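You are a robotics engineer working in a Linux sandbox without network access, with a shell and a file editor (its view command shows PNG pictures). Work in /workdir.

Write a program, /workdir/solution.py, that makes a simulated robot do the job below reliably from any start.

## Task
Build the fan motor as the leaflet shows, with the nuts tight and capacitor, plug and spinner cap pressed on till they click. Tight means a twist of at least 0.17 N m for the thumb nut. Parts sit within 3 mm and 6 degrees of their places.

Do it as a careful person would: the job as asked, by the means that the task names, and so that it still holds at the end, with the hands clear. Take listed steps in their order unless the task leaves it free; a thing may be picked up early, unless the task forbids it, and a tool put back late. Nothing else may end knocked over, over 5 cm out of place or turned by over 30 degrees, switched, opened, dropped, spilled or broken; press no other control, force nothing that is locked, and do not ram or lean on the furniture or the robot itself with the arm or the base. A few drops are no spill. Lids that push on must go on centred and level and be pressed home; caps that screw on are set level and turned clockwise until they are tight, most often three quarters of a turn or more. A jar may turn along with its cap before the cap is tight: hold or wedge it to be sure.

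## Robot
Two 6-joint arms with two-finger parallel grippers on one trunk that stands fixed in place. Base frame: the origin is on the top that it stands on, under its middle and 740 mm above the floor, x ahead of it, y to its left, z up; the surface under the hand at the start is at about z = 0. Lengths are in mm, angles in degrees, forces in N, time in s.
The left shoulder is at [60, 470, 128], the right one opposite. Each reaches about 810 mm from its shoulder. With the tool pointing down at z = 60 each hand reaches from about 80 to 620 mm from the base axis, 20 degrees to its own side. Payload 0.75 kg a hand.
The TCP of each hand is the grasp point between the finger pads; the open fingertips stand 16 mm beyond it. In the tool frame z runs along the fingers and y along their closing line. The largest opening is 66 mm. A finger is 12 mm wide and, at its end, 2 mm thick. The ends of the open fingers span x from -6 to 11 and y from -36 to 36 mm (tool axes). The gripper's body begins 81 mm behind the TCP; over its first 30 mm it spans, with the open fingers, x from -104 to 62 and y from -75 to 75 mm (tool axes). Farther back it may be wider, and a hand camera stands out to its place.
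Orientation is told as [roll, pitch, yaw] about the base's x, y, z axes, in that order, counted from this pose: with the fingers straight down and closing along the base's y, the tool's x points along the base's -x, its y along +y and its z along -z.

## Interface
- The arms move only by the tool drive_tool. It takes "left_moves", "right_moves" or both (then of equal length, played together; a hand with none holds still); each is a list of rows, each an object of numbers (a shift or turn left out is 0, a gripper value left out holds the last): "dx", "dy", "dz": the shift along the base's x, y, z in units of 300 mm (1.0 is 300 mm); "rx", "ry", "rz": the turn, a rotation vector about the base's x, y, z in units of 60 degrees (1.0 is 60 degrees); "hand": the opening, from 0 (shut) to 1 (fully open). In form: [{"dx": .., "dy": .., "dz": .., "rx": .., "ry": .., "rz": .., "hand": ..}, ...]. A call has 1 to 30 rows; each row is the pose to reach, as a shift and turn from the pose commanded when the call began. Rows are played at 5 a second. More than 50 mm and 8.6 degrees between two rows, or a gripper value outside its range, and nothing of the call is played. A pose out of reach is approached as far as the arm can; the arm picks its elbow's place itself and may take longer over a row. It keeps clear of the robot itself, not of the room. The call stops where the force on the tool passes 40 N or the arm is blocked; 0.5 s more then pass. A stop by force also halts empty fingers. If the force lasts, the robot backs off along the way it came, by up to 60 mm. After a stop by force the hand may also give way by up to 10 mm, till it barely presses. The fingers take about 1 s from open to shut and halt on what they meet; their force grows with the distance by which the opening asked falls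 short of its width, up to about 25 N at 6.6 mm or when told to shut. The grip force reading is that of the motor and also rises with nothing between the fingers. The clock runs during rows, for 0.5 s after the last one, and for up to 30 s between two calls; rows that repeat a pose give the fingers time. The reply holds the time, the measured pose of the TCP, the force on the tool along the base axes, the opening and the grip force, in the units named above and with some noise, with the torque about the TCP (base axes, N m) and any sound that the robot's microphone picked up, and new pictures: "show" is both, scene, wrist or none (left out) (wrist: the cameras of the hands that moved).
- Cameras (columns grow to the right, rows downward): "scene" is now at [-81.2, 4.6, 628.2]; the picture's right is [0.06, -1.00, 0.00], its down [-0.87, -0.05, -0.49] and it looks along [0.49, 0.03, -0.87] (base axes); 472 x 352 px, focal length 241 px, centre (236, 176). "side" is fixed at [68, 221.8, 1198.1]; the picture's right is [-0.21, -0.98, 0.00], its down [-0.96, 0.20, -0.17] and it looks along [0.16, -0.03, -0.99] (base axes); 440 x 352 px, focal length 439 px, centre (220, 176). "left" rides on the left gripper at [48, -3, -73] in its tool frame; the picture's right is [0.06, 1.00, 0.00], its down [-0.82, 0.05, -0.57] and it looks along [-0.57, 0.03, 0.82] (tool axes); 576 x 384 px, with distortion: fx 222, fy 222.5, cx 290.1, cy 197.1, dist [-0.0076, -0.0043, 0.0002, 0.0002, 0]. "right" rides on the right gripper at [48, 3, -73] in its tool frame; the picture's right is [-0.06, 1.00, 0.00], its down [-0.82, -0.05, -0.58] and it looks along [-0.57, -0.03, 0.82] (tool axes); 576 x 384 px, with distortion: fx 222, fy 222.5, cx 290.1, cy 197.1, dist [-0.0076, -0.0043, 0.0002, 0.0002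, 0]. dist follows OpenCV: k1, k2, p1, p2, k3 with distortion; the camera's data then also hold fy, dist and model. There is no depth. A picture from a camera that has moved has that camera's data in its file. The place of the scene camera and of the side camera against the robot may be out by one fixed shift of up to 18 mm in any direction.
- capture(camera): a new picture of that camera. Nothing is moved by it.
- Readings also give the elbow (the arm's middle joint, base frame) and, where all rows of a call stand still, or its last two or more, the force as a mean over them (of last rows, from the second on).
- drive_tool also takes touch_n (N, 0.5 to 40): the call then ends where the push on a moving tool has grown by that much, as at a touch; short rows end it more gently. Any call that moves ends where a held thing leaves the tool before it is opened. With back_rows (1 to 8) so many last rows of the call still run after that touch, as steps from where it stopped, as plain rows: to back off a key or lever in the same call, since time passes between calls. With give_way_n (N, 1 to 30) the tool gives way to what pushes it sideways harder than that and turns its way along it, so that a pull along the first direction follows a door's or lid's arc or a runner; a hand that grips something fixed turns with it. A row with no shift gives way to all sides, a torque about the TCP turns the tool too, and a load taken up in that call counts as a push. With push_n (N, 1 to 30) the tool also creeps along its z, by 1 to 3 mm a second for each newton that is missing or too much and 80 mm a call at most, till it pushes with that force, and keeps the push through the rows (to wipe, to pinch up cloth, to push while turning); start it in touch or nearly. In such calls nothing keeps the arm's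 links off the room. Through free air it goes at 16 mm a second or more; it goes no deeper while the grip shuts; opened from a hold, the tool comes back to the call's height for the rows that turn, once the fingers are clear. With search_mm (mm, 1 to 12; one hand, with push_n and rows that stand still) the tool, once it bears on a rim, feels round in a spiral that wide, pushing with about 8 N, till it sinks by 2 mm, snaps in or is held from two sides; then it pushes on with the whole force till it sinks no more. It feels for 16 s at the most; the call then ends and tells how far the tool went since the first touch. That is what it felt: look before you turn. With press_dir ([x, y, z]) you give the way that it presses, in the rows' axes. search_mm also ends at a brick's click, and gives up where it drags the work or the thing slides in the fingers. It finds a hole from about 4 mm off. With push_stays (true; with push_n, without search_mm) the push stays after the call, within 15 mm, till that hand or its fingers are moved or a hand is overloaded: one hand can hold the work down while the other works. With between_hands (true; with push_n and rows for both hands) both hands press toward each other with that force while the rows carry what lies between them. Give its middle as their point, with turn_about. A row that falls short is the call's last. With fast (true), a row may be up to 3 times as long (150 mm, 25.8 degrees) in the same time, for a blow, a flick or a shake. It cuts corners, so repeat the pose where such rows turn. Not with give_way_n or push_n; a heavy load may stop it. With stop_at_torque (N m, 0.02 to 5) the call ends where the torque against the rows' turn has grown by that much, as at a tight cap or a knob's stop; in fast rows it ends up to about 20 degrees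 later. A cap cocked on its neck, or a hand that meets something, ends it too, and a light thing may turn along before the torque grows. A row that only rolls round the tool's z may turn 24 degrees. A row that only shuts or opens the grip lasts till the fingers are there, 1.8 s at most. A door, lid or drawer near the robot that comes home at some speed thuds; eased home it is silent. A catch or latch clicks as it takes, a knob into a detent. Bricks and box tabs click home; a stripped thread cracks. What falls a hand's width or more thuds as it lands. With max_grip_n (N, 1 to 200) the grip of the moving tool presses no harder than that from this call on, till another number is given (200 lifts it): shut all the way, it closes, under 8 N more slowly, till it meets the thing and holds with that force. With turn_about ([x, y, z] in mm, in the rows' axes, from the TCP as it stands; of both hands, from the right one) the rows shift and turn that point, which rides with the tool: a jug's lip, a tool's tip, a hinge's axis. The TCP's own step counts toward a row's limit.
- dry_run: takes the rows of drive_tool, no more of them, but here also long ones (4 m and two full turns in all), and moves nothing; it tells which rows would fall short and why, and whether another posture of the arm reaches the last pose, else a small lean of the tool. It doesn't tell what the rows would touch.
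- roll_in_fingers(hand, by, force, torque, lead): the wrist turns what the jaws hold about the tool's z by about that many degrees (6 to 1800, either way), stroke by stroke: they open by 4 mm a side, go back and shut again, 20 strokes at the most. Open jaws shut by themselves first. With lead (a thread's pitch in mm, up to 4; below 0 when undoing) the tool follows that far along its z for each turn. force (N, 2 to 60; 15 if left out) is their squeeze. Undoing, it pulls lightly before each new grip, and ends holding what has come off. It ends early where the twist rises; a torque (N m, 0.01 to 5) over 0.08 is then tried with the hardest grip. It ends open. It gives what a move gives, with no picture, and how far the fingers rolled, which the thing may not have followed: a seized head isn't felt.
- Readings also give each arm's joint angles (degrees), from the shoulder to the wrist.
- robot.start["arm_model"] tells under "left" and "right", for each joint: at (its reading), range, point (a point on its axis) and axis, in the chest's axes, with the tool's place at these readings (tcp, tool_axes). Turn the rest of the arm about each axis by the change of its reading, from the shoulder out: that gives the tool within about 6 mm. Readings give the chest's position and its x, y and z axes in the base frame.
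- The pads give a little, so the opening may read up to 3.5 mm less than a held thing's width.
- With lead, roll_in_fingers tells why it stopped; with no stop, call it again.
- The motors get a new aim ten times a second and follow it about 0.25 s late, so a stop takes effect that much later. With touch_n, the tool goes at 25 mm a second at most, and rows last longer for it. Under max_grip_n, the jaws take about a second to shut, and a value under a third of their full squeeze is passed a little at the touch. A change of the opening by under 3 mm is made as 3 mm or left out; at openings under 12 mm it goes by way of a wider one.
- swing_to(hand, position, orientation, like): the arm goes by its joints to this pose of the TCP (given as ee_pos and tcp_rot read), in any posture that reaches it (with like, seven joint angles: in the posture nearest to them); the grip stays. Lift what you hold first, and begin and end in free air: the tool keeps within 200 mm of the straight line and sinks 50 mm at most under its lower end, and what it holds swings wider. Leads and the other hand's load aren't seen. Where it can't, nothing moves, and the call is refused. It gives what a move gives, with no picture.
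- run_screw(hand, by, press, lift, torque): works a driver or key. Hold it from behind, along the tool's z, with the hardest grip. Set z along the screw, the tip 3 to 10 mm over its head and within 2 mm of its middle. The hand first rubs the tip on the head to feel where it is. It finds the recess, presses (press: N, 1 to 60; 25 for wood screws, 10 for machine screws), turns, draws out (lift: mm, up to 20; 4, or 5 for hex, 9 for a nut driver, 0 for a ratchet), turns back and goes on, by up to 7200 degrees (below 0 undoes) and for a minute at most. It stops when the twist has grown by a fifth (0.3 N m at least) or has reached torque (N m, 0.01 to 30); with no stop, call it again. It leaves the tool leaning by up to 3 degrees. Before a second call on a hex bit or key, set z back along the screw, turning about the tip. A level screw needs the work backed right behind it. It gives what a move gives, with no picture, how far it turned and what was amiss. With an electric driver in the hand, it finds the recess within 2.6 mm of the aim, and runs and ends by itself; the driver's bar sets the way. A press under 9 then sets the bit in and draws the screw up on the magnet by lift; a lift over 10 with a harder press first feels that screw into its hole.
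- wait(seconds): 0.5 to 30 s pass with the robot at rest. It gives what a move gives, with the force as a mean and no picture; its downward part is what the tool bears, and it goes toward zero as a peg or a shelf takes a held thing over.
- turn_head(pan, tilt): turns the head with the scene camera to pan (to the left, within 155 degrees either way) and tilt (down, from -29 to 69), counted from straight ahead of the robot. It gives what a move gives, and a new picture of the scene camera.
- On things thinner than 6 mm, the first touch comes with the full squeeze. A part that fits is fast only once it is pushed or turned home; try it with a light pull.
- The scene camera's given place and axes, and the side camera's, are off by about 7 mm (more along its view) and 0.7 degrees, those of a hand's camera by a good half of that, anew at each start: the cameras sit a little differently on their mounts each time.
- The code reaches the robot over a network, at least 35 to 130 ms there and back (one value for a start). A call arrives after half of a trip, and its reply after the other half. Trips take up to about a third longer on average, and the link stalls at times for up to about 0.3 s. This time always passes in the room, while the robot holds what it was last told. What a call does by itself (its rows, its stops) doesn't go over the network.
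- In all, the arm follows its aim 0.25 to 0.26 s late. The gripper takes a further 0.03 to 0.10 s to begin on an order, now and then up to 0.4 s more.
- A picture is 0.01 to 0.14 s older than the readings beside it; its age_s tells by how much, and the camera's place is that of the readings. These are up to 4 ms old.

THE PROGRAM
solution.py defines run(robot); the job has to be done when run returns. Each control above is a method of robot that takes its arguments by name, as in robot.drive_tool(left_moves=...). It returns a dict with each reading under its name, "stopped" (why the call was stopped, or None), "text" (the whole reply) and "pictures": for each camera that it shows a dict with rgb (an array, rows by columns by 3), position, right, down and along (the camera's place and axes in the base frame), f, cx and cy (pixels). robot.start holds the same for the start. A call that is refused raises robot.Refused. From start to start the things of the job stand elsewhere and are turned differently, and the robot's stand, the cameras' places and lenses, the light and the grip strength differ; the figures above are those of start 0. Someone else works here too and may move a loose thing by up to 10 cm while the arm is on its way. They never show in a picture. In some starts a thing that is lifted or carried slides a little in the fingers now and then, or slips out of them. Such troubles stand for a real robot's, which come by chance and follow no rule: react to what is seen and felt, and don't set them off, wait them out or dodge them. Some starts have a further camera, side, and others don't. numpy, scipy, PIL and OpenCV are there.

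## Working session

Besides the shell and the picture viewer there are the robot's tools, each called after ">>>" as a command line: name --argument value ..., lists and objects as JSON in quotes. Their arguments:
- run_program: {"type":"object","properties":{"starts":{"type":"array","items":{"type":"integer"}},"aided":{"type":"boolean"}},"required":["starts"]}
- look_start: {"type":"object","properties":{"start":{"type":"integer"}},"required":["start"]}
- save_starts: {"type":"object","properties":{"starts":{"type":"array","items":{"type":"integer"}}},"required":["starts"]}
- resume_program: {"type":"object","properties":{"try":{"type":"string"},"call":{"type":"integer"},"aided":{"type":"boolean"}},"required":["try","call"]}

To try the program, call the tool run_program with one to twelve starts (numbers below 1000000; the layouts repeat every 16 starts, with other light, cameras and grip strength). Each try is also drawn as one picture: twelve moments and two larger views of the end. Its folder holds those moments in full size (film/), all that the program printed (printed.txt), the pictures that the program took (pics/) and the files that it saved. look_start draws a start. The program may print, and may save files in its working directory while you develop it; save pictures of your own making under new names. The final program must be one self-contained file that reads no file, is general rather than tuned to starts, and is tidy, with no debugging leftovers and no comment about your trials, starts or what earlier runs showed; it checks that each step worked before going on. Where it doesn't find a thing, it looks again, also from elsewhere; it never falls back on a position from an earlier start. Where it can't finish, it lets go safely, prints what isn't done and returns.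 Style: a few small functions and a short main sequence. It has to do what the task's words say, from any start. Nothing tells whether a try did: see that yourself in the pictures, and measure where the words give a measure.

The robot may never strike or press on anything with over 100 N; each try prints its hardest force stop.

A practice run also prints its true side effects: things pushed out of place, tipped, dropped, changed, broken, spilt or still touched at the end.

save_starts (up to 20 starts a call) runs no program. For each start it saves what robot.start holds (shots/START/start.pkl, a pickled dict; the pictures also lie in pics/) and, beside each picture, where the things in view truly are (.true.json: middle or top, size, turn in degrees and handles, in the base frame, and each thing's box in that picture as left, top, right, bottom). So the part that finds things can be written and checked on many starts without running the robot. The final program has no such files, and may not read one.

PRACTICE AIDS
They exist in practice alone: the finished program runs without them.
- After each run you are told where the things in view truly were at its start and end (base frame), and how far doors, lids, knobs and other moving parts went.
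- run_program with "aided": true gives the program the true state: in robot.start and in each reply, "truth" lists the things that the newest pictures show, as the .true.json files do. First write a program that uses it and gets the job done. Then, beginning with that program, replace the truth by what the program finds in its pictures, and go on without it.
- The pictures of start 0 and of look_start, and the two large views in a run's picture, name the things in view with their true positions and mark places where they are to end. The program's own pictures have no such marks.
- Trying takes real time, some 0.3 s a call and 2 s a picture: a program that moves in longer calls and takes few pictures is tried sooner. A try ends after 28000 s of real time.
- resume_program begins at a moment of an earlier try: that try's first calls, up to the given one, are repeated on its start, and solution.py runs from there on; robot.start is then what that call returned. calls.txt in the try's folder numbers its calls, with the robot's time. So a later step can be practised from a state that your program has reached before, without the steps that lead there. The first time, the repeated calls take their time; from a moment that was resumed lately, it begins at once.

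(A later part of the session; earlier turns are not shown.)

>>> run_program --starts '[89,90,91,92,93,94,95,96,97,98,101,104]'

```text
start 89: the program ran to its end; ended at 2967 s after 1382 calls; force stops 0; side effects: none; picture: runs/021_start89/film.png
truly, at the start (base frame, mm): motor bearing middle [136.0, 124.0, 5.0], turned -156.0 degrees; stator yoke middle [231.0, 319.0, 13.0], turned -96.0 degrees; red wound pole middle [175.0, -20.0, 38.0], turned 104.0 degrees; yellow wound pole middle [148.0, 75.0, 26.0], turned -1.0 degrees; red wound pole middle [411.0, 169.0, 26.0], turned 40.0 degrees; yellow wound pole middle [107.0, -286.0, 14.0], turned -112.0 degrees; rotor middle [98.0, -164.0, 71.0], turned 27.0 degrees; brass spacer middle [256.0, 101.0, 17.0], turned 51.0 degrees; motor bearing middle [206.0, 105.0, 5.0], turned 8.0 degrees; front end shield middle [371.0, 311.0, 19.0], turned -78.0 degrees; drive collar middle [453.0, -239.0, 5.0], turned -58.0 degrees; fan impeller middle [265.0, 537.0, 13.0], turned -118.0 degrees; thumb nut middle [491.0, -138.0, 8.0], turned 125.0 degrees; thumb nut middle [291.0, -89.0, 20.0], turned 122.0 degrees; thumb nut middle [357.0, -336.0, 8.0], turned -167.0 degrees; thumb nut middle [343.0, -235.0, 20.0], turned 152.0 degrees
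truly, at the end (base frame, mm): motor bearing middle [318.0, 130.0, 29.0], turned -157.0 degrees; stator yoke middle [318.0, 130.0, 53.0], turned 0.0 degrees; red wound pole middle [318.0, 162.0, 54.0], turned 90.0 degrees; yellow wound pole middle [350.0, 130.0, 54.0], turned 0.0 degrees; red wound pole middle [318.0, 97.0, 54.0], turned -90.0 degrees; yellow wound pole middle [285.0, 129.0, 54.0], turned 180.0 degrees; rotor middle [318.0, 130.0, 95.0], turned 14.0 degrees; motor bearing middle [317.0, 130.0, 89.0], turned 15.0 degrees; front end shield middle [318.0, 130.0, 85.0], turned -90.0 degrees; fan impeller middle [311.0, 119.0, 140.0], turned -120.0 degrees; thumb nut middle [360.0, 88.0, 104.0], turned 179.0 degrees; thumb nut middle [360.0, 172.0, 104.0], turned 96.0 degrees; thumb nut middle [276.0, 172.0, 104.0], turned -149.0 degrees; fan capacitor middle [318.0, 45.0, 39.0], turned -91.0 degrees; link plug middle [318.0, 215.0, 38.0], turned -90.0 degrees; spinner cap middle [318.0, 130.0, 166.0], turned 144.0 degrees
The motor is built.

start 90: the program ran to its end; ended at 3633 s after 1678 calls; force stops 0; side effects: none; picture: runs/021_start90/film.png
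truly, at the start (base frame, mm): motor bearing middle [358.0, 267.0, 5.0], turned 146.0 degrees; stator yoke middle [149.0, 260.0, 13.0], turned -101.0 degrees; red wound pole middle [234.0, 38.0, 26.0], turned 25.0 degrees; yellow wound pole middle [449.0, -80.0, 26.0], turned -39.0 degrees; red wound pole middle [413.0, 61.0, 26.0], turned -106.0 degrees; yellow wound pole middle [459.0, -270.0, 26.0], turned 87.0 degrees; rotor middle [360.0, -300.0, 71.0], turned -77.0 degrees; brass spacer middle [287.0, -173.0, 19.0], turned -22.0 degrees; motor bearing middle [574.0, -225.0, 5.0], turned 80.0 degrees; front end shield middle [315.0, 374.0, 19.0], turned 176.0 degrees; drive collar middle [116.0, 77.0, 5.0], turned 173.0 degrees; fan impeller middle [288.0, 594.0, 13.0], turned 3.0 degrees; thumb nut middle [374.0, -210.0, 20.0], turned 83.0 degrees; thumb nut middle [172.0, -150.0, 11.0], turned -94.0 degrees; thumb nut middle [341.0, -145.0, 20.0], turned -68.0 degrees; thumb nut middle [201.0, 126.0, 8.0], turned -152.0 degrees
truly, at the end (base frame, mm): stator yoke middle [318.0, 130.0, 53.0], turned -90.0 degrees; red wound pole middle [318.0, 163.0, 54.0], turned 90.0 degrees; yellow wound pole middle [286.0, 130.0, 54.0], turned 180.0 degrees; red wound pole middle [318.0, 97.0, 54.0], turned -90.0 degrees; yellow wound pole middle [351.0, 130.0, 54.0], turned 0.0 degrees; rotor middle [318.0, 130.0, 95.0], turned -82.0 degrees; brass spacer middle [318.0, 130.0, 77.0], turned 16.0 degrees; motor bearing middle [318.0, 130.0, 89.0], turned 74.0 degrees; front end shield middle [318.0, 131.0, 85.0], turned 90.0 degrees; drive collar middle [318.0, 131.0, 122.0], turned -152.0 degrees; fan impeller middle [331.0, 132.0, 140.0], turned 6.0 degrees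; thumb nut middle [276.0, 172.0, 104.0], turned -28.0 degrees; thumb nut middle [360.0, 88.0, 104.0], turned -99.0 degrees; thumb nut middle [276.0, 88.0, 104.0], turned -97.0 degrees; thumb nut middle [360.0, 172.0, 104.0], turned 176.0 degrees; fan capacitor middle [318.0, 45.0, 41.0], turned 90.0 degrees
The motor is built.

start 91: the program ran to its end; ended at 5407 s after 2740 calls; force stops 3, the hardest at 50 N; side effects: none; picture: runs/021_start91/film.png
truly, at the start (base frame, mm): motor bearing middle [338.0, -182.0, 17.0], turned 2.0 degrees; stator yoke middle [221.0, 330.0, 13.0], turned -123.0 degrees; red wound pole middle [463.0, -255.0, 26.0], turned -110.0 degrees; yellow wound pole middle [210.0, -78.0, 26.0], turned -172.0 degrees; red wound pole middle [229.0, -8.0, 26.0], turned 77.0 degrees; yellow wound pole middle [214.0, 75.0, 26.0], turned -89.0 degrees; rotor middle [131.0, -191.0, 21.0], turned 93.0 degrees; brass spacer middle [463.0, 100.0, 7.0], turned 108.0 degrees; motor bearing middle [376.0, -266.0, 5.0], turned 48.0 degrees; front end shield middle [443.0, 313.0, 19.0], turned 83.0 degrees; drive collar middle [179.0, 201.0, 5.0], turned 11.0 degrees; fan impeller middle [381.0, 532.0, 13.0], turned -11.0 degrees; thumb nut middle [342.0, -90.0, 20.0], turned -87.0 degrees; thumb nut middle [245.0, 216.0, 8.0], turned -64.0 degrees; thumb nut middle [195.0, -125.0, 8.0], turned 100.0 degrees; thumb nut middle [424.0, -140.0, 20.0], turned 105.0 degrees
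truly, at the end (base frame, mm): motor bearing middle [368.0, 181.0, 89.0], turned 102.0 degrees; stator yoke middle [368.0, 180.0, 53.0], turned -90.0 degrees; red wound pole middle [368.0, 147.0, 54.0], turned -90.0 degrees; yellow wound pole middle [335.0, 180.0, 54.0], turned 180.0 degrees; red wound pole middle [368.0, 213.0, 54.0], turned 90.0 degrees; yellow wound pole middle [400.0, 180.0, 54.0], turned 0.0 degrees; rotor middle [367.0, 180.0, 95.0], turned -70.0 degrees; brass spacer middle [368.0, 181.0, 77.0], turned 133.0 degrees; motor bearing middle [368.0, 180.0, 29.0], turned 86.0 degrees; front end shield middle [368.0, 181.0, 85.0], turned 90.0 degrees; drive collar middle [367.0, 181.0, 122.0], turned 29.0 degrees; fan impeller middle [380.0, 180.0, 140.0], turned -1.0 degrees; thumb nut middle [326.0, 138.0, 104.0], turned -62.0 degrees; thumb nut middle [410.0, 222.0, 104.0], turned -154.0 degrees; thumb nut middle [326.0, 222.0, 104.0], turned 91.0 degrees; thumb nut middle [410.0, 138.0, 104.0], turned 7.0 degrees
The motor is built.

start 92: the program ran to its end; ended at 4598 s after 2260 calls; force stops 6, the hardest at 51 N; side effects: none; picture: runs/021_start92/film.png
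truly, at the start (base frame, mm): motor bearing middle [441.0, 128.0, 5.0], turned -25.0 degrees; stator yoke middle [119.0, 278.0, 13.0], turned -16.0 degrees; red wound pole middle [215.0, 49.0, 26.0], turned 168.0 degrees; yellow wound pole middle [200.0, -123.0, 38.0], turned 39.0 degrees; red wound pole middle [134.0, -186.0, 14.0], turned -118.0 degrees; yellow wound pole middle [366.0, 33.0, 26.0], turned 18.0 degrees; rotor middle [457.0, -126.0, 71.0], turned 69.0 degrees; brass spacer middle [161.0, 163.0, 7.0], turned -125.0 degrees; motor bearing middle [344.0, -138.0, 17.0], turned 91.0 degrees; front end shield middle [409.0, 302.0, 19.0], turned -70.0 degrees; drive collar middle [418.0, -76.0, 17.0], turned -88.0 degrees; fan impeller middle [411.0, 524.0, 13.0], turned 53.0 degrees; thumb nut middle [268.0, 275.0, 8.0], turned 99.0 degrees; thumb nut middle [135.0, 22.0, 8.0], turned -94.0 degrees; thumb nut middle [132.0, -158.0, 8.0], turned 77.0 degrees; thumb nut middle [339.0, -285.0, 20.0], turned 96.0 degrees
truly, at the end (base frame, mm): stator yoke middle [317.0, 131.0, 53.0], turned 90.0 degrees; red wound pole middle [317.0, 163.0, 54.0], turned 90.0 degrees; yellow wound pole middle [285.0, 131.0, 54.0], turned 180.0 degrees; red wound pole middle [317.0, 98.0, 54.0], turned -90.0 degrees; yellow wound pole middle [350.0, 130.0, 54.0], turned 0.0 degrees; rotor middle [318.0, 130.0, 95.0], turned 83.0 degrees; motor bearing middle [318.0, 130.0, 89.0], turned 116.0 degrees; front end shield middle [318.0, 130.0, 85.0], turned 0.0 degrees; drive collar middle [318.0, 130.0, 122.0], turned -18.0 degrees; fan impeller middle [330.0, 130.0, 140.0], turned 3.0 degrees; thumb nut middle [276.0, 172.0, 104.0], turned 46.0 degrees; thumb nut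 middle [360.0, 172.0, 104.0], turned -177.0 degrees; thumb nut middle [276.0, 88.0, 104.0], turned 90.0 degrees; thumb nut middle [360.0, 88.0, 104.0], turned -163.0 degrees; fan capacitor middle [318.0, 45.0, 39.0], turned 90.0 degrees; link plug middle [318.0, 215.0, 39.0], turned 89.0 degrees
The motor is built.

start 93: the program ran to its end; ended at 2279 s after 941 calls; force stops 0; side effects: none; picture: runs/021_start93/film.png
truly, at the start (base frame, mm): motor bearing middle [262.0, -206.0, 17.0], turned 76.0 degrees; stator yoke middle [123.0, 304.0, 13.0], turned -92.0 degrees; red wound pole middle [137.0, -22.0, 26.0], turned -89.0 degrees; yellow wound pole middle [435.0, -95.0, 38.0], turned -32.0 degrees; red wound pole middle [346.0, -181.0, 38.0], turned 93.0 degrees; yellow wound pole middle [342.0, -8.0, 38.0], turned -93.0 degrees; rotor middle [493.0, -267.0, 71.0], turned 34.0 degrees; brass spacer middle [367.0, -235.0, 19.0], turned 38.0 degrees; motor bearing middle [190.0, 130.0, 5.0], turned 53.0 degrees; front end shield middle [403.0, 333.0, 19.0], turned 86.0 degrees; drive collar middle [97.0, -163.0, 5.0], turned 113.0 degrees; fan impeller middle [481.0, 534.0, 13.0], turned 94.0 degrees; thumb nut middle [461.0, 122.0, 8.0], turned 25.0 degrees; thumb nut middle [166.0, -70.0, 8.0], turned -82.0 degrees; thumb nut middle [233.0, -292.0, 8.0], turned 10.0 degrees; thumb nut middle [286.0, -296.0, 8.0], turned 171.0 degrees
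truly, at the end (base frame, mm): motor bearing middle [318.0, 130.0, 89.0], turned 120.0 degrees; stator yoke middle [318.0, 130.0, 53.0], turned 0.0 degrees; red wound pole middle [317.0, 162.0, 54.0], turned 90.0 degrees; yellow wound pole middle [285.0, 129.0, 54.0], turned 180.0 degrees; red wound pole middle [318.0, 97.0, 54.0], turned -90.0 degrees; yellow wound pole middle [350.0, 130.0, 54.0], turned 0.0 degrees; rotor middle [318.0, 130.0, 95.0], turned 100.0 degrees; motor bearing middle [318.0, 130.0, 29.0], turned 124.0 degrees; front end shield middle [318.0, 129.0, 85.0], turned 90.0 degrees; drive collar middle [318.0, 130.0, 122.0], turned 119.0 degrees; fan impeller middle [330.0, 130.0, 140.0], turned 0.0 degrees; thumb nut middle [360.0, 88.0, 104.0], turned -51.0 degrees; thumb nut middle [360.0, 172.0, 104.0], turned -61.0 degrees; thumb nut middle [276.0, 88.0, 104.0], turned 18.0 degrees; thumb nut middle [276.0, 172.0, 104.0], turned -141.0 degrees; fan capacitor middle [318.0, 45.0, 39.0], turned -90.0 degrees
The motor is built.

start 94: the program ran to its end; ended at 6720 s after 3484 calls; force stops 5, the hardest at 54 N; side effects: none; picture: runs/021_start94/film.png
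truly, at the start (base frame, mm): motor bearing middle [242.0, -313.0, 12.0], turned -45.0 degrees; stator yoke middle [181.0, 287.0, 13.0], turned -152.0 degrees; red wound pole middle [147.0, -104.0, 14.0], turned -169.0 degrees; yellow wound pole middle [522.0, -279.0, 26.0], turned -33.0 degrees; red wound pole middle [203.0, -36.0, 14.0], turned -64.0 degrees; yellow wound pole middle [402.0, -56.0, 38.0], turned 155.0 degrees; rotor middle [370.0, -376.0, 71.0], turned 93.0 degrees; brass spacer middle [184.0, 59.0, 7.0], turned -173.0 degrees; motor bearing middle [255.0, 20.0, 5.0], turned -163.0 degrees; front end shield middle [486.0, 333.0, 19.0], turned 81.0 degrees; drive collar middle [392.0, -161.0, 17.0], turned -172.0 degrees; fan impeller middle [296.0, 492.0, 13.0], turned -6.0 degrees; thumb nut middle [203.0, -236.0, 8.0], turned 97.0 degrees; thumb nut middle [196.0, -175.0, 8.0], turned -93.0 degrees; thumb nut middle [182.0, 107.0, 8.0], turned 134.0 degrees; thumb nut middle [318.0, -58.0, 20.0], turned -156.0 degrees
truly, at the end (base frame, mm): motor bearing middle [368.0, 81.0, 89.0], turned 83.0 degrees; stator yoke middle [367.0, 80.0, 53.0], turned -90.0 degrees; red wound pole middle [367.0, 113.0, 54.0], turned 90.0 degrees; yellow wound pole middle [335.0, 80.0, 54.0], turned 180.0 degrees; red wound pole middle [367.0, 47.0, 54.0], turned -90.0 degrees; yellow wound pole middle [400.0, 80.0, 54.0], turned 0.0 degrees; rotor middle [368.0, 80.0, 95.0], turned -180.0 degrees; motor bearing middle [368.0, 80.0, 29.0], turned -135.0 degrees; front end shield middle [368.0, 80.0, 85.0], turned 0.0 degrees; drive collar middle [392.0, -160.0, 17.0], turned -171.0 degrees; fan impeller middle [296.0, 492.0, 13.0], turned -6.0 degrees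; thumb nut middle [326.0, 38.0, 104.0], turned -2.0 degrees; thumb nut middle [410.0, 38.0, 104.0], turned -177.0 degrees; thumb nut middle [410.0, 122.0, 104.0], turned 127.0 degrees; thumb nut middle [326.0, 122.0, 104.0], turned 179.0 degrees; fan capacitor middle [327.0, 18.0, 32.0], turned -98.0 degrees
Stopped, as a move was refused (row 1 steps farther than a row can; nothing moved). Not fitted: capacitor, drive collar, impeller, spinner cap

start 95: the program ran to its end; ended at 3196 s after 1418 calls; force stops 0; side effects: none; picture: runs/021_start95/film.png
truly, at the start (base frame, mm): motor bearing middle [52.0, 141.0, 5.0], turned 74.0 degrees; stator yoke middle [358.0, 409.0, 13.0], turned 113.0 degrees; red wound pole middle [462.0, 64.0, 14.0], turned -89.0 degrees; yellow wound pole middle [255.0, -235.0, 14.0], turned 65.0 degrees; red wound pole middle [311.0, -236.0, 26.0], turned -18.0 degrees; yellow wound pole middle [282.0, -123.0, 38.0], turned 65.0 degrees; rotor middle [481.0, -39.0, 71.0], turned 97.0 degrees; motor bearing middle [580.0, -132.0, 5.0], turned 138.0 degrees; front end shield middle [106.0, 258.0, 19.0], turned -177.0 degrees; drive collar middle [245.0, 291.0, 15.0], turned 152.0 degrees; fan impeller middle [386.0, 619.0, 13.0], turned 114.0 degrees; thumb nut middle [205.0, 158.0, 8.0], turned 69.0 degrees; thumb nut middle [406.0, 231.0, 8.0], turned -171.0 degrees; thumb nut middle [214.0, 87.0, 20.0], turned -13.0 degrees; thumb nut middle [288.0, -1.0, 20.0], turned -163.0 degrees; fan capacitor middle [227.0, 50.0, 20.0], turned -176.0 degrees
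truly, at the end (base frame, mm): motor bearing middle [318.0, 230.0, 29.0], turned 136.0 degrees; stator yoke middle [318.0, 231.0, 53.0], turned 90.0 degrees; red wound pole middle [318.0, 198.0, 54.0], turned -90.0 degrees; yellow wound pole middle [285.0, 231.0, 54.0], turned 180.0 degrees; red wound pole middle [318.0, 263.0, 54.0], turned 90.0 degrees; yellow wound pole middle [351.0, 231.0, 54.0], turned 0.0 degrees; rotor middle [318.0, 230.0, 95.0], turned 143.0 degrees; motor bearing middle [318.0, 230.0, 89.0], turned 153.0 degrees; front end shield middle [318.0, 229.0, 85.0], turned -180.0 degrees; drive collar middle [245.0, 291.0, 15.0], turned 152.0 degrees; fan impeller middle [386.0, 619.0, 13.0], turned 114.0 degrees; thumb nut middle [276.0, 188.0, 104.0], turned 47.0 degrees; thumb nut middle [360.0, 188.0, 104.0], turned 133.0 degrees; thumb nut middle [360.0, 272.0, 104.0], turned 22.0 degrees; thumb nut middle [276.0, 272.0, 104.0], turned 153.0 degrees; fan capacitor middle [320.0, 161.0, 39.0], turned -90.0 degrees
Stopped, as the hand has no room to fit the capacitor. Not fitted: capacitor, drive collar, impeller, spinner cap

start 96: the program ran to its end; ended at 3401 s after 1650 calls; force stops 0; side effects: none; picture: runs/021_start96/film.png
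truly, at the start (base frame, mm): motor bearing middle [335.0, -163.0, 17.0], turned -141.0 degrees; stator yoke middle [187.0, 283.0, 13.0], turned 146.0 degrees; red wound pole middle [444.0, 149.0, 26.0], turned -32.0 degrees; yellow wound pole middle [318.0, -324.0, 26.0], turned -176.0 degrees; red wound pole middle [172.0, -84.0, 26.0], turned -23.0 degrees; yellow wound pole middle [159.0, 16.0, 26.0], turned 40.0 degrees; rotor middle [487.0, -215.0, 71.0], turned 118.0 degrees; brass spacer middle [252.0, 72.0, 17.0], turned 73.0 degrees; motor bearing middle [415.0, 72.0, 5.0], turned 11.0 degrees; front end shield middle [401.0, 283.0, 19.0], turned 63.0 degrees; drive collar middle [480.0, -297.0, 5.0], turned -21.0 degrees; fan impeller middle [407.0, 558.0, 13.0], turned 11.0 degrees; thumb nut middle [171.0, 77.0, 8.0], turned 36.0 degrees; thumb nut middle [249.0, 137.0, 18.0], turned 157.0 degrees; thumb nut middle [138.0, 135.0, 8.0], turned -24.0 degrees; thumb nut middle [203.0, 134.0, 8.0], turned 96.0 degrees
truly, at the end (base frame, mm): motor bearing middle [318.0, 130.0, 89.0], turned -89.0 degrees; stator yoke middle [318.0, 131.0, 53.0], turned 180.0 degrees; red wound pole middle [318.0, 163.0, 54.0], turned 90.0 degrees; yellow wound pole middle [285.0, 131.0, 54.0], turned -180.0 degrees; red wound pole middle [318.0, 98.0, 54.0], turned -90.0 degrees; yellow wound pole middle [350.0, 131.0, 54.0], turned 0.0 degrees; rotor middle [318.0, 130.0, 95.0], turned -98.0 degrees; motor bearing middle [318.0, 130.0, 29.0], turned 14.0 degrees; front end shield middle [318.0, 130.0, 85.0], turned 0.0 degrees; drive collar middle [318.0, 130.0, 122.0], turned -55.0 degrees; fan impeller middle [331.0, 130.0, 140.0], turned -1.0 degrees; thumb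 nut middle [360.0, 172.0, 104.0], turned 23.0 degrees; thumb nut middle [360.0, 88.0, 104.0], turned 171.0 degrees; thumb nut middle [276.0, 172.0, 104.0], turned -89.0 degrees; thumb nut middle [276.0, 88.0, 104.0], turned 32.0 degrees; fan capacitor middle [318.0, 45.0, 39.0], turned -91.0 degrees
The motor is built.

start 97: the program ran to its end; ended at 4294 s after 2023 calls; force stops 0; side effects: none; picture: runs/021_start97/film.png
truly, at the start (base frame, mm): motor bearing middle [453.0, 52.0, 5.0], turned -93.0 degrees; stator yoke middle [159.0, 297.0, 13.0], turned -92.0 degrees; red wound pole middle [313.0, -189.0, 38.0], turned -152.0 degrees; yellow wound pole middle [450.0, -309.0, 26.0], turned 37.0 degrees; red wound pole middle [240.0, -20.0, 38.0], turned 100.0 degrees; yellow wound pole middle [162.0, -23.0, 26.0], turned 40.0 degrees; rotor middle [280.0, -322.0, 71.0], turned 124.0 degrees; brass spacer middle [381.0, -109.0, 19.0], turned 175.0 degrees; motor bearing middle [407.0, 155.0, 10.0], turned -31.0 degrees; front end shield middle [401.0, 288.0, 19.0], turned 72.0 degrees; drive collar middle [332.0, 17.0, 5.0], turned -173.0 degrees; fan impeller middle [341.0, 508.0, 13.0], turned -12.0 degrees; thumb nut middle [463.0, -95.0, 8.0], turned 78.0 degrees; thumb nut middle [160.0, 125.0, 8.0], turned 56.0 degrees; thumb nut middle [186.0, -175.0, 8.0], turned -20.0 degrees; thumb nut middle [163.0, -247.0, 8.0], turned -37.0 degrees
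truly, at the end (base frame, mm): stator yoke middle [318.0, 130.0, 53.0], turned -90.0 degrees; red wound pole middle [318.0, 163.0, 54.0], turned 90.0 degrees; yellow wound pole middle [285.0, 130.0, 54.0], turned -180.0 degrees; red wound pole middle [318.0, 98.0, 54.0], turned -90.0 degrees; yellow wound pole middle [351.0, 130.0, 54.0], turned 0.0 degrees; rotor middle [318.0, 130.0, 95.0], turned -88.0 degrees; brass spacer middle [318.0, 131.0, 77.0], turned -147.0 degrees; motor bearing middle [318.0, 131.0, 89.0], turned -30.0 degrees; front end shield middle [318.0, 130.0, 85.0], turned 0.0 degrees; drive collar middle [332.0, 17.0, 5.0], turned -173.0 degrees; fan impeller middle [341.0, 508.0, 13.0], turned -12.0 degrees; thumb nut middle [276.0, 88.0, 104.0], turned 62.0 degrees; thumb nut middle [360.0, 172.0, 104.0], turned 48.0 degrees; thumb nut middle [319.0, 165.0, 87.0], turned 128.0 degrees; thumb nut middle [276.0, 172.0, 104.0], turned -83.0 degrees; fan capacitor middle [384.0, -304.0, 8.0], turned -89.0 degrees
Stopped, as no thumb nut was found. Not fitted: thumb nut, plug, capacitor, drive collar, impeller, spinner cap

start 98: the program ran to its end; ended at 5693 s after 2997 calls; force stops 1, the hardest at 48 N; side effects: none; picture: runs/021_start98/film.png
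truly, at the start (base frame, mm): motor bearing middle [115.0, -12.0, 5.0], turned -37.0 degrees; stator yoke middle [80.0, 277.0, 13.0], turned -37.0 degrees; red wound pole middle [138.0, 231.0, 14.0], turned 2.0 degrees; yellow wound pole middle [254.0, -242.0, 38.0], turned -19.0 degrees; red wound pole middle [286.0, -79.0, 38.0], turned 82.0 degrees; yellow wound pole middle [358.0, -270.0, 38.0], turned -81.0 degrees; rotor middle [114.0, -253.0, 71.0], turned 136.0 degrees; brass spacer middle [385.0, 67.0, 7.0], turned -124.0 degrees; motor bearing middle [335.0, 85.0, 15.0], turned 21.0 degrees; front end shield middle [287.0, 312.0, 19.0], turned 123.0 degrees; drive collar middle [58.0, 86.0, 5.0], turned 6.0 degrees; fan impeller middle [247.0, 515.0, 13.0], turned -110.0 degrees; thumb nut middle [307.0, -228.0, 20.0], turned 79.0 degrees; thumb nut middle [339.0, -361.0, 8.0], turned 168.0 degrees; thumb nut middle [84.0, -133.0, 8.0], turned 20.0 degrees; thumb nut middle [221.0, -343.0, 10.0], turned 45.0 degrees
truly, at the end (base frame, mm): motor bearing middle [268.0, 81.0, 29.0], turned -89.0 degrees; stator yoke middle [267.0, 80.0, 53.0], turned -90.0 degrees; red wound pole middle [267.0, 47.0, 54.0], turned -90.0 degrees; yellow wound pole middle [300.0, 80.0, 54.0], turned 0.0 degrees; red wound pole middle [267.0, 113.0, 54.0], turned 90.0 degrees; yellow wound pole middle [235.0, 80.0, 54.0], turned 180.0 degrees; rotor middle [268.0, 81.0, 95.0], turned 123.0 degrees; brass spacer middle [267.0, 80.0, 77.0], turned -118.0 degrees; motor bearing middle [268.0, 81.0, 89.0], turned -13.0 degrees; front end shield middle [268.0, 80.0, 85.0], turned 90.0 degrees; drive collar middle [267.0, 81.0, 122.0], turned 53.0 degrees; fan impeller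 middle [261.0, 92.0, 140.0], turned 120.0 degrees; thumb nut middle [226.0, 122.0, 104.0], turned 89.0 degrees; thumb nut middle [226.0, 38.0, 104.0], turned 58.0 degrees; thumb nut middle [310.0, 122.0, 104.0], turned 27.0 degrees; thumb nut middle [310.0, 38.0, 104.0], turned -161.0 degrees
The motor is built.

start 101: the program ran to its end; ended at 3142 s after 1407 calls; force stops 1, the hardest at 49 N; side effects: none; picture: runs/021_start101/film.png
truly, at the start (base frame, mm): motor bearing middle [389.0, 261.0, 15.0], turned 169.0 degrees; stator yoke middle [122.0, 252.0, 13.0], turned -79.0 degrees; red wound pole middle [179.0, 148.0, 26.0], turned 102.0 degrees; yellow wound pole middle [457.0, -164.0, 26.0], turned 45.0 degrees; red wound pole middle [378.0, -203.0, 26.0], turned 93.0 degrees; yellow wound pole middle [308.0, -194.0, 26.0], turned -80.0 degrees; rotor middle [424.0, 39.0, 83.0], turned 104.0 degrees; brass spacer middle [429.0, 119.0, 7.0], turned 102.0 degrees; motor bearing middle [319.0, 81.0, 17.0], turned 66.0 degrees; front end shield middle [334.0, 429.0, 19.0], turned -87.0 degrees; drive collar middle [211.0, 110.0, 11.0], turned -176.0 degrees; fan impeller middle [332.0, 623.0, 13.0], turned -93.0 degrees; thumb nut middle [143.0, 24.0, 8.0], turned 54.0 degrees; thumb nut middle [286.0, -94.0, 20.0], turned -45.0 degrees; thumb nut middle [138.0, -64.0, 8.0], turned -2.0 degrees; thumb nut middle [447.0, -105.0, 8.0], turned -11.0 degrees
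truly, at the end (base frame, mm): motor bearing middle [318.0, 230.0, 89.0], turned 150.0 degrees; stator yoke middle [318.0, 230.0, 53.0], turned 0.0 degrees; red wound pole middle [318.0, 263.0, 54.0], turned 90.0 degrees; yellow wound pole middle [350.0, 230.0, 54.0], turned 0.0 degrees; red wound pole middle [317.0, 197.0, 54.0], turned -90.0 degrees; yellow wound pole middle [285.0, 230.0, 54.0], turned 180.0 degrees; rotor middle [318.0, 230.0, 95.0], turned 99.0 degrees; motor bearing middle [318.0, 230.0, 29.0], turned 84.0 degrees; front end shield middle [318.0, 231.0, 85.0], turned -90.0 degrees; fan impeller middle [312.0, 219.0, 140.0], turned -120.0 degrees; thumb nut middle [360.0, 272.0, 104.0], turned 100.0 degrees; thumb nut middle [276.0, 272.0, 104.0], turned -3.0 degrees; thumb nut middle [360.0, 188.0, 104.0], turned 50.0 degrees; fan capacitor middle [318.0, 145.0, 39.0], turned -91.0 degrees; link plug middle [318.0, 315.0, 38.0], turned 89.0 degrees; spinner cap middle [318.0, 230.0, 166.0], turned -161.0 degrees
The motor is built.

start 104: the program ran to its end; ended at 5451 s after 2856 calls; force stops 0; side effects: none; picture: runs/021_start104/film.png
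truly, at the start (base frame, mm): motor bearing middle [446.0, 87.0, 10.0], turned -175.0 degrees; stator yoke middle [246.0, 366.0, 13.0], turned -73.0 degrees; red wound pole middle [194.0, -51.0, 26.0], turned 128.0 degrees; yellow wound pole middle [187.0, -136.0, 26.0], turned 69.0 degrees; red wound pole middle [191.0, 23.0, 26.0], turned 133.0 degrees; yellow wound pole middle [539.0, -125.0, 14.0], turned -109.0 degrees; rotor middle [483.0, -155.0, 83.0], turned 174.0 degrees; brass spacer middle [512.0, 153.0, 7.0], turned -156.0 degrees; motor bearing middle [259.0, 156.0, 5.0], turned 22.0 degrees; front end shield middle [397.0, 374.0, 19.0], turned -115.0 degrees; drive collar middle [203.0, 169.0, 5.0], turned -25.0 degrees; fan impeller middle [309.0, 621.0, 13.0], turned -116.0 degrees; thumb nut middle [340.0, -62.0, 20.0], turned 50.0 degrees; thumb nut middle [330.0, -265.0, 8.0], turned 147.0 degrees; thumb nut middle [388.0, -247.0, 8.0], turned 1.0 degrees; thumb nut middle [416.0, 23.0, 20.0], turned -55.0 degrees
truly, at the end (base frame, mm): motor bearing middle [368.0, 180.0, 89.0], turned -180.0 degrees; stator yoke middle [368.0, 180.0, 53.0], turned -90.0 degrees; red wound pole middle [368.0, 148.0, 54.0], turned -90.0 degrees; yellow wound pole middle [400.0, 180.0, 54.0], turned 0.0 degrees; red wound pole middle [368.0, 213.0, 54.0], turned 90.0 degrees; yellow wound pole middle [335.0, 181.0, 54.0], turned 180.0 degrees; rotor middle [368.0, 180.0, 95.0], turned -80.0 degrees; motor bearing middle [368.0, 180.0, 29.0], turned 77.0 degrees; front end shield middle [367.0, 180.0, 85.0], turned -180.0 degrees; drive collar middle [368.0, 180.0, 122.0], turned 18.0 degrees; fan impeller middle [363.0, 169.0, 140.0], turned -114.0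 degrees; thumb nut middle [326.0, 222.0, 104.0], turned -50.0 degrees; thumb nut middle [410.0, 138.0, 104.0], turned -168.0 degrees; thumb nut middle [326.0, 138.0, 104.0], turned 54.0 degrees; thumb nut middle [410.0, 222.0, 104.0], turned -130.0 degrees; fan capacitor middle [368.0, 95.0, 39.0], turned -90.0 degrees
The motor is built.
```

```bash
cd /workdir; for d in runs/021_start*; do echo "== $d $(grep STEP $d/dev.txt | sed -E 's/^\[([0-9]+) .*STEP ([0-9]+).*/\2:\1/' | tr '\n' ' ')"; grep -h "MISHAP" $d/dev.txt | sed -E 's/^\[([0-9]+) [0-9]+s\] MISHAP (the |a )?/\1 /; s/ (None|\[.*)$//' | cut -c1-48 | tr '\n' ';'; echo; done
```

```text
== runs/021_start101 0:66 1:101 2:120 3:150 4:194 5:239 6:302 7:330 8:352 9:386 10:403 11:469 12:693 13:806 14:1224 15:1263 16:1315 17:1349 18:1367 
1274 capacitor slipped out of the fingers;
== runs/021_start104 0:65 1:82 2:98 3:119 4:143 5:187 6:264 7:290 8:314 9:336 10:354 11:991 12:1662 13:2014 14:2699 15:2733 16:2775 17:2795 18:2815 

== runs/021_start89 0:78 1:125 2:146 3:175 4:221 5:244 6:306 7:352 8:385 9:407 10:442 11:592 12:787 13:1029 14:1216 15:1255 16:1296 17:1331 18:1347 

== runs/021_start90 0:71 1:90 2:110 3:156 4:181 5:224 6:265 7:311 8:356 9:399 10:415 11:740 12:840 13:1280 14:1403 15:1534 16:1588 17:1608 18:1628 
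112 red pole is no longer where it was;1506 plug would not go in;1655 fingers missed the spinner cap;
== runs/021_start91 0:66 1:99 2:154 3:177 4:219 5:246 6:268 7:314 8:338 9:384 10:403 11:635 12:1090 13:1586 14:2550 15:2604 16:2655 17:2671 18:2690 
2443 thumb nut does not sit fast in its place;
== runs/021_start92 0:75 1:109 2:129 3:148 4:195 5:217 6:276 7:318 8:341 9:382 10:401 11:903 12:1790 13:1915 14:2073 15:2117 16:2164 17:2200 18:2221 
1667 thumb nut does not sit fast in its place;
== runs/021_start93 0:69 1:89 2:107 3:138 4:183 5:208 6:248 7:289 8:330 9:367 10:385 11:466 12:553 13:703 14:783 15:821 16:870 17:889 18:905 
71 spinner cap is no longer where it was;
== runs/021_start94 0:61 1:82 2:102 3:214 4:305 5:375 6:437 7:515 8:537 9:582 10:611 11:1202 12:1496 13:2564 14:3015 15:3205 
123 red pole is no longer where it was;154 red pole slipped out of the fingers;591 end shield slipped out of the fingers;1559 thumb nut does not sit fast in its place;2467 thumb nut does not sit fast in its place;2578 thumb nut lies the other way round;2590 thumb nut lies the other way round;2606 thumb nut lies the other way round;3096 plug would not go in;3167 plug would not go in;3280 move was refused (row 1 steps farther than ;3283 hand met something on its way;3284 arm could not get past the robot itself;3292 capacitor is no longer where it was;3294 arm could not get past the robot itself;3296 hand met something on its way;3353 capacitor slipped out of the fingers;3479 capacitor does not sit fast in its place;3480 move was refused (row 1 steps farther than ;
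== runs/021_start95 0:72 1:105 2:124 3:166 4:219 5:260 6:360 7:407 8:431 9:476 10:494 11:608 12:970 13:1123 14:1299 15:1352 
302 yellow pole slipped out of the fingers;372 hand met something on its way;1394 capacitor does not sit fast in its place;1399 capacitor lies the other way round;1408 fingers missed the capacitor;1415 capacitor lies the other way round;
== runs/021_start96 0:69 1:99 2:121 3:164 4:187 5:211 6:258 7:299 8:325 9:368 10:385 11:478 12:707 13:1158 14:1453 15:1506 16:1547 17:1584 18:1607 

== runs/021_start97 0:67 1:84 2:101 3:155 4:201 5:229 6:284 7:331 8:385 9:410 10:430 11:1367 12:1689 13:1937 
342 fingers missed the spacer;1235 thumb nut does not sit fast in its place;1421 thumb nut does not sit fast in its place;
== runs/021_start98 0:70 1:87 2:114 3:138 4:178 5:215 6:264 7:308 8:333 9:372 10:390 11:487 12:1108 13:2017 14:2795 15:2847 16:2887 17:2922 18:2954 
490 thumb nut is no longer where it was;1918 thumb nut does not sit fast in its place;
```

```bash
cd /workdir && awk '/STEP 10/,/STEP 11/' runs/021_start104/dev.txt | grep -E "ROLLED|gripped \[|SEEN|STOP" | cut -c1-190 | head -60; echo; awk '/STEP 10/,/STEP 11/' runs/020_start88/dev.txt | grep -E "ROLLED|gripped \[|SEEN|STOP" | cut -c1-190 | head -30
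```

```text
[386 992s]  SEEN thumb nut released at 6.7 [1.02 0.99 0.98] [ 0.15 -0.63  5.48  0.58  0.28 -0.01] OFF 
[395 1005s]    gripped [-0.34  0.33  0.52] gap 21.5 force 15.6 [-0.07, -0.11, 0.03] [-2.6, 2.3, -0.8]
[396 1009s]   ROLLED fast [-0.14  0.25 10.32] roll -159.1 gap 20.8 [-0.13, -0.12, 0.08] [-0.5, -0.7, -0.9] None 
[399 1015s]    gripped [-0.35  0.53  0.81] gap 20.8 force 11.8 [-0.08, 0.02, 0.0] [1.8, 0.1, 0.7]
[400 1018s]   ROLLED fast [-0.24  0.27 10.52] roll -159.6 gap 20.8 [-0.04, -0.06, 0.04] [2.5, -0.8, 0.1] None 
[404 1025s]    gripped [-0.35 -0.07 -0.18] gap 21.0 force 9.3 [-0.1, -0.08, 0.0] [-5.0, 4.3, -0.3]
[405 1030s]   ROLLED fast [-0.15  0.08  9.91] roll -159.2 gap 20.8 [-0.1, -0.06, 0.06] [-0.5, 1.2, -0.8] None 
[408 1036s]    gripped [-0.25  0.14 -0.09] gap 20.8 force 12.4 [0.03, 0.07, -0.02] [0.5, 0.7, 0.8]
[409 1041s]   ROLLED fast [-0.1   0.25  9.8 ] roll -159.3 gap 20.8 [0.0, -0.05, 0.04] [0.1, 0.0, 1.0] None 
[412 1047s]    gripped [-0.26 -0.46  0.31] gap 20.8 force 12.5 [-0.06, -0.02, -0.02] [0.0, 1.3, 0.5]
[413 1052s]   ROLLED fast [ 0.   -0.12 10.4 ] roll -159.2 gap 20.8 [-0.06, -0.11, 0.04] [1.8, -0.2, -0.1] None 
[418 1060s]    gripped [ 0.32 -1.33  1.17] gap 20.8 force 9.4 [-0.09, -0.14, -0.02] [-0.7, 0.2, -1.3]
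[419 1065s]   ROLLED fast [ 0.81 -0.23 11.76] roll -159.0 gap 20.8 [0.02, 0.01, 0.02] [1.6, -1.1, -0.3] None 
[424 1073s]    gripped [-0.51 -0.53  0.95] gap 20.8 force 12.1 [0.03, 0.13, -0.03] [0.5, 0.6, 6.6]
[425 1077s]   ROLLED fast [-0.19 -0.05 11.06] roll -158.8 gap 20.8 [-0.08, 0.0, 0.11] [-1.1, 0.9, -1.8] None 
[429 1084s]    gripped [-0.52 -0.81  0.72] gap 21.0 force 9.7 [-0.07, -0.05, 0.0] [-1.5, 2.0, 0.0]
[430 1086s]    STOP stopped in row 8 (left hand): the held thing left the tool; the commanded pose is now the measured one
[430 1086s]   ROLLED fast [-10.79   2.62   9.64] roll 25.5 gap 18.2 [-0.05, -0.13, 0.01] [-1.6, 3.3, -1.2] None 
[436 1094s]    gripped [ 0.1  -0.72  0.03] gap 21.5 force 33.3 [-0.12, -0.37, -0.01] [-6.0, 3.8, 0.4]
[437 1100s]   ROLLED slow [1.61 1.04 6.15] roll -116.8 gap 21.5 [-0.02, -0.07, 0.23] [-0.5, 1.3, -5.4] None 
[444 1107s]    gripped [ 0.78 -0.26  1.38] gap 22.2 force 32.8 [-0.13, -0.29, -0.04] [-8.9, 7.1, 1.5]
[445 1113s]   ROLLED slow [3.06 1.63 8.1 ] roll -120.4 gap 21.2 [-0.02, -0.07, 0.13] [0.6, 0.6, -5.9] None 
[450 1121s]    gripped [ 0.   -0.49 -1.24] gap 21.8 force 15.2 [0.13, 0.08, 0.05] [4.8, -4.3, 0.7]
[451 1123s]    STOP stopped in row 6 (left hand): the held thing left the tool; the commanded pose is now the measured one
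[451 1123s]   ROLLED fast [-8.11 -3.09  8.2 ] roll 56.5 gap 18.5 [0.09, 0.05, 0.01] [0.5, -0.4, 4.0] None 
[457 1131s]    gripped [0.38 0.08 0.21] gap 22.0 force 33.6 [-0.1, -0.22, 0.0] [-6.3, 3.1, 4.0]
[458 1136s]   ROLLED slow [3.29 1.94 6.21] roll -117.9 gap 21.2 [-0.02, -0.01, 0.06] [2.5, 0.1, -5.8] None 
[463 1142s]    gripped [ 0.32 -0.05 -0.54] gap 22.0 force 32.7 [-0.17, -0.41, 0.02] [-3.9, 3.7, 0.0]
[464 1147s]   ROLLED slow [2.3  1.36 5.46] roll -119.7 gap 21.5 [0.06, -0.02, 0.22] [1.6, -1.2, -6.3] None 
[471 1158s]    gripped [ 1.51 -1.    1.39] gap 21.5 force 16.0 [0.03, 0.02, 0.09] [-4.1, 1.0, 2.9]
[472 1160s]    STOP stopped in row 5 (left hand): the held thing left the tool; the commanded pose is now the measured one
[472 1160s]   ROLLED fast [-5.08 -9.79 16.15] roll 91.5 gap 18.5 [0.12, 0.09, -0.01] [1.2, -0.2, 0.1] None 
[479 1169s]    gripped [ 0.2   0.2  -1.53] gap 22.0 force 33.3 [-0.16, -0.28, 0.02] [-4.1, 3.9, 0.6]
[480 1174s]   ROLLED slow [2.07 1.25 4.67] roll -119.6 gap 21.8 [-0.11, -0.12, 0.26] [1.4, 0.2, -4.2] None 
[487 1182s]    gripped [-0.17 -1.14  0.49] gap 22.0 force 32.9 [-0.17, -0.2, 0.0] [-3.3, 3.2, 0.2]
[488 1188s]   ROLLED slow [-0.72 -0.41  7.32] roll -117.3 gap 22.0 [-0.05, -0.08, 0.22] [-3.7, 2.8, -0.2] None 
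[490 1191s]  SEEN thumb nut released at 0.0 [0.98] [-0.41 -0.43 -0.82  0.29 -0.36  0.67] sits 
[499 1204s]    gripped [ 0.28 -0.6   0.83] gap 21.2 force 14.6 [-0.01, -0.13, 0.06] [-2.9, 3.1, 1.7]
[500 1206s]    STOP stopped in row 6 (left hand): the held thing left the tool; the commanded pose is now the measured one
[500 1206s]   ROLLED fast [-9.16 -9.9  10.38] roll 69.1 gap 17.5 [0.05, 0.07, 0.0] [0.2, 1.0, 3.6] None 
[508 1216s]    gripped [ 0.68 -0.03  1.52] gap 22.0 force 33.3 [-0.14, -0.3, 0.03] [-8.3, 5.5, -0.1]
[509 1221s]   ROLLED slow [1.06 1.11 8.8 ] roll -118.7 gap 21.8 [-0.13, -0.18, 0.27] [-5.8, 5.0, -4.1] None 
[515 1228s]    gripped [2.03 0.69 2.3 ] gap 22.5 force 32.8 [-0.14, -0.3, 0.04] [-11.7, 6.3, 1.9]
[516 1233s]   ROLLED slow [ 8.12  3.82 11.39] roll -123.5 gap 16.5 [-0.07, -0.09, 0.0] [7.2, 0.1, -3.7] None 
[521 1243s]    gripped [-0.53  0.1   0.61] gap 21.5 force 15.7 [0.1, 0.13, 0.06] [1.4, -0.6, -0.1]
[522 1246s]    STOP stopped in row 7 (left hand): the held thing left the tool; the commanded pose is now the measured one
[522 1246s]   ROLLED fast [-12.23  -1.51  10.38] roll 48.0 gap 19.0 [0.03, -0.05, 0.0] [-0.4, 1.4, -0.5] None 
[530 1255s]    gripped [-0.31 -1.07  3.13] gap 21.8 force 32.8 [-0.15, -0.13, 0.04] [-6.5, 3.9, 1.1]
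[531 1261s]   ROLLED slow [ 0.74  0.71 10.35] roll -118.3 gap 21.5 [0.0, -0.18, 0.3] [-0.9, 3.0, -6.3] None 
[537 1268s]    gripped [ 0.6  -0.54  2.54] gap 22.0 force 32.6 [-0.11, -0.26, 0.04] [-8.2, 4.8, 0.3]
[538 1273s]   ROLLED slow [-0.34  0.28  9.41] roll -120.7 gap 21.8 [0.01, 0.03, 0.25] [-6.8, 4.8, -3.5] None 
[544 1282s]    gripped [ 0.21 -0.7  -1.37] gap 21.0 force 12.2 [0.14, 0.12, 0.05] [2.6, -3.7, 0.3]
[545 1286s]    STOP stopped in row 10 (left hand): the held thing left the tool; the commanded pose is now the measured one
[545 1286s]   ROLLED fast [-21.61  -1.89  10.38] roll 0.9 gap 18.0 [0.02, 0.03, -0.03] [-0.7, 0.8, 0.0] None 
[552 1294s]    gripped [-0.6  -0.22  0.74] gap 21.5 force 32.8 [0.01, 0.03, 0.04] [-4.5, 3.2, 6.7]
[553 1300s]   ROLLED slow [0.73 0.73 6.64] roll -117.1 gap 21.2 [0.05, 0.07, 0.3] [-0.7, 1.3, -1.1] None 
[560 1308s]    gripped [-0.1   0.37 -0.46] gap 21.8 force 33.5 [0.1, 0.04, -0.03] [-0.9, 1.1, 0.0]
[561 1315s]   ROLLED slow [1.19 1.16 5.85] roll -118.2 gap 21.2 [-0.04, -0.11, 0.33] [3.5, -1.1, -5.0] None 
[567 1323s]    gripped [ 0.25 -0.31  1.24] gap 21.0 force 12.3 [0.15, 0.15, 0.08] [-3.4, 2.4, 4.4]
[568 1326s]    STOP stopped in row 6 (left hand): the held thing left the tool; the commanded pose is now the measured one

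[396 1051s]  SEEN thumb nut released at 5.7 [0.96 0.91 0.92] [-0.74 -0.35  4.9   0.18 -0.66 -1.41] OFF TRUE [-0.3 -0.4  0. ] tilt 0
[404 1064s]    gripped [-0.03 -0.43 -0.69] gap 21.4 force 11.4 [0.1, 0.1, -0.01] [0.1, 0.6, 0.0]
[405 1068s]   ROLLED fast [0.02 0.64 8.81] roll -159.0 gap 21.1 [0.11, 0.12, 0.0] [2.1, 0.1, 1.1] None TRUE [-1.1 -0.7  3.9] tilt 0
[409 1075s]    gripped [-0.25 -0.42 -0.52] gap 20.7 force 9.1 [-0.03, -0.02, 0.0] [1.2, -0.9, -0.3]
[410 1079s]   ROLLED fast [0.33 0.5  9.47] roll -159.2 gap 21.1 [0.02, -0.06, 0.03] [1.7, -1.7, -0.4] None TRUE [-1.1 -0.7  3.9] tilt 0
[413 1085s]    gripped [-0.25 -0.62  0.56] gap 21.1 force 8.4 [-0.02, -0.03, 0.01] [-1.4, 1.1, -0.4]
[414 1089s]   ROLLED fast [0.86 0.39 9.87] roll -159.2 gap 21.1 [-0.04, -0.02, 0.03] [1.4, -1.7, -0.1] None TRUE [-1.1 -0.7  2.9] tilt 0
[417 1095s]    gripped [-0.35 -0.71  0.25] gap 21.1 force 8.7 [-0.02, 0.07, 0.04] [2.1, -1.0, 0.3]
[418 1099s]   ROLLED fast [ 0.43  0.59 10.07] roll -159.3 gap 20.7 [0.05, 0.0, 0.04] [3.5, -2.0, 0.9] None TRUE [-1.1 -0.7  1.9] tilt 0
[421 1105s]    gripped [-0.45 -0.51  0.15] gap 20.7 force 8.6 [-0.05, 0.01, -0.03] [-0.6, 0.1, 1.0]
[422 1109s]   ROLLED fast [ 0.89  0.62 10.06] roll -159.1 gap 20.7 [0.05, 0.0, 0.0] [3.5, -1.8, -0.3] None TRUE [-1.1 -0.7  0.9] tilt 0
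[425 1115s]    gripped [-0.76 -0.02  0.35] gap 20.7 force 9.0 [-0.04, 0.0, -0.03] [-0.3, 1.6, 0.1]
[426 1118s]   ROLLED fast [-0.3   0.92 10.26] roll -159.6 gap 20.7 [-0.03, -0.03, 0.02] [-1.0, 1.5, 0.1] None TRUE [-1.1 -0.7 -0.1] tilt 0
[431 1126s]    gripped [-0.47 -0.9   0.92] gap 20.7 force 8.9 [0.0, 0.01, 0.01] [1.1, -0.9, -0.7]
[432 1130s]    STOP stopped in row 13 (left hand): the held thing left the tool; the commanded pose is now the measured one
[432 1130s]   ROLLED fast [-1.3   0.76 11.24] roll -91.3 gap 17.2 [0.1, 0.04, -0.01] [0.6, 0.3, 0.0] None TRUE [-1.1 -0.7 -1.1] tilt 0
[438 1136s]    gripped [-1.31  0.22  0.58] gap 20.7 force 24.1 [-0.08, -0.07, 0.03] [-9.0, 6.3, 0.1]
[439 1142s]   ROLLED slow [-1.    1.02  6.32] roll -117.2 gap 20.7 [0.07, -0.02, 0.25] [-7.8, 4.6, 2.0] None TRUE [-1.1 -0.7 -1.1] tilt 0
[446 1149s]    gripped [-1.51 -1.76 -1.03] gap 20.7 force 24.2 [-0.12, -0.11, 0.06] [-7.2, 4.7, -0.1]
[447 1155s]   ROLLED slow [-3.05  0.08  4.61] roll -117.5 gap 20.7 [0.09, 0.09, 0.1] [-7.4, 5.6, 2.5] None TRUE [-1.1 -0.7 -1.1] tilt 0
[453 1164s]    gripped [-0.53 -0.1   0.46] gap 21.4 force 8.8 [-0.05, 0.02, -0.1] [-1.7, 1.4, 0.5]
[454 1165s]    STOP stopped in row 5 (left hand): the held thing left the tool; the commanded pose is now the measured one
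[454 1165s]   ROLLED fast [ 0.66  1.42 11.05] roll 91.2 gap 17.6 [0.01, 0.1, 0.0] [2.0, -1.2, 2.9] None TRUE [-1.1 -0.7 -1.1] tilt 0
[460 1174s]    gripped [-0.23  0.68 -0.9 ] gap 20.7 force 24.4 [0.05, -0.01, 0.01] [1.0, -1.7, 0.3]
[461 1175s]    STOP stopped in row 5 (left hand): the torque grew by the amount asked; the commanded pose is now the measured one
[461 1175s]   ROLLED slow [-1.04  1.21  5.32] roll -78.1 gap 20.7 [-0.02, 0.04, -0.1] [1.6, -0.7, 0.7] None TRUE [-1.1 -0.7 -1.1] tilt 0
[462 1178s]   ROLLED more [0.2  2.85 5.35] roll -93.2 gap 21.4 [0.07, -0.06, 0.25] [-0.4, 1.0, 0.1] None TRUE [-1.1 -0.7 -1.1] tilt 0
[464 1181s]  SEEN thumb nut released at 0.0 [1.01] [-0.24 -0.29 -0.02  0.59 -0.05 -0.24] sits TRUE [-1.  -0.6 -0.4] tilt 0
```

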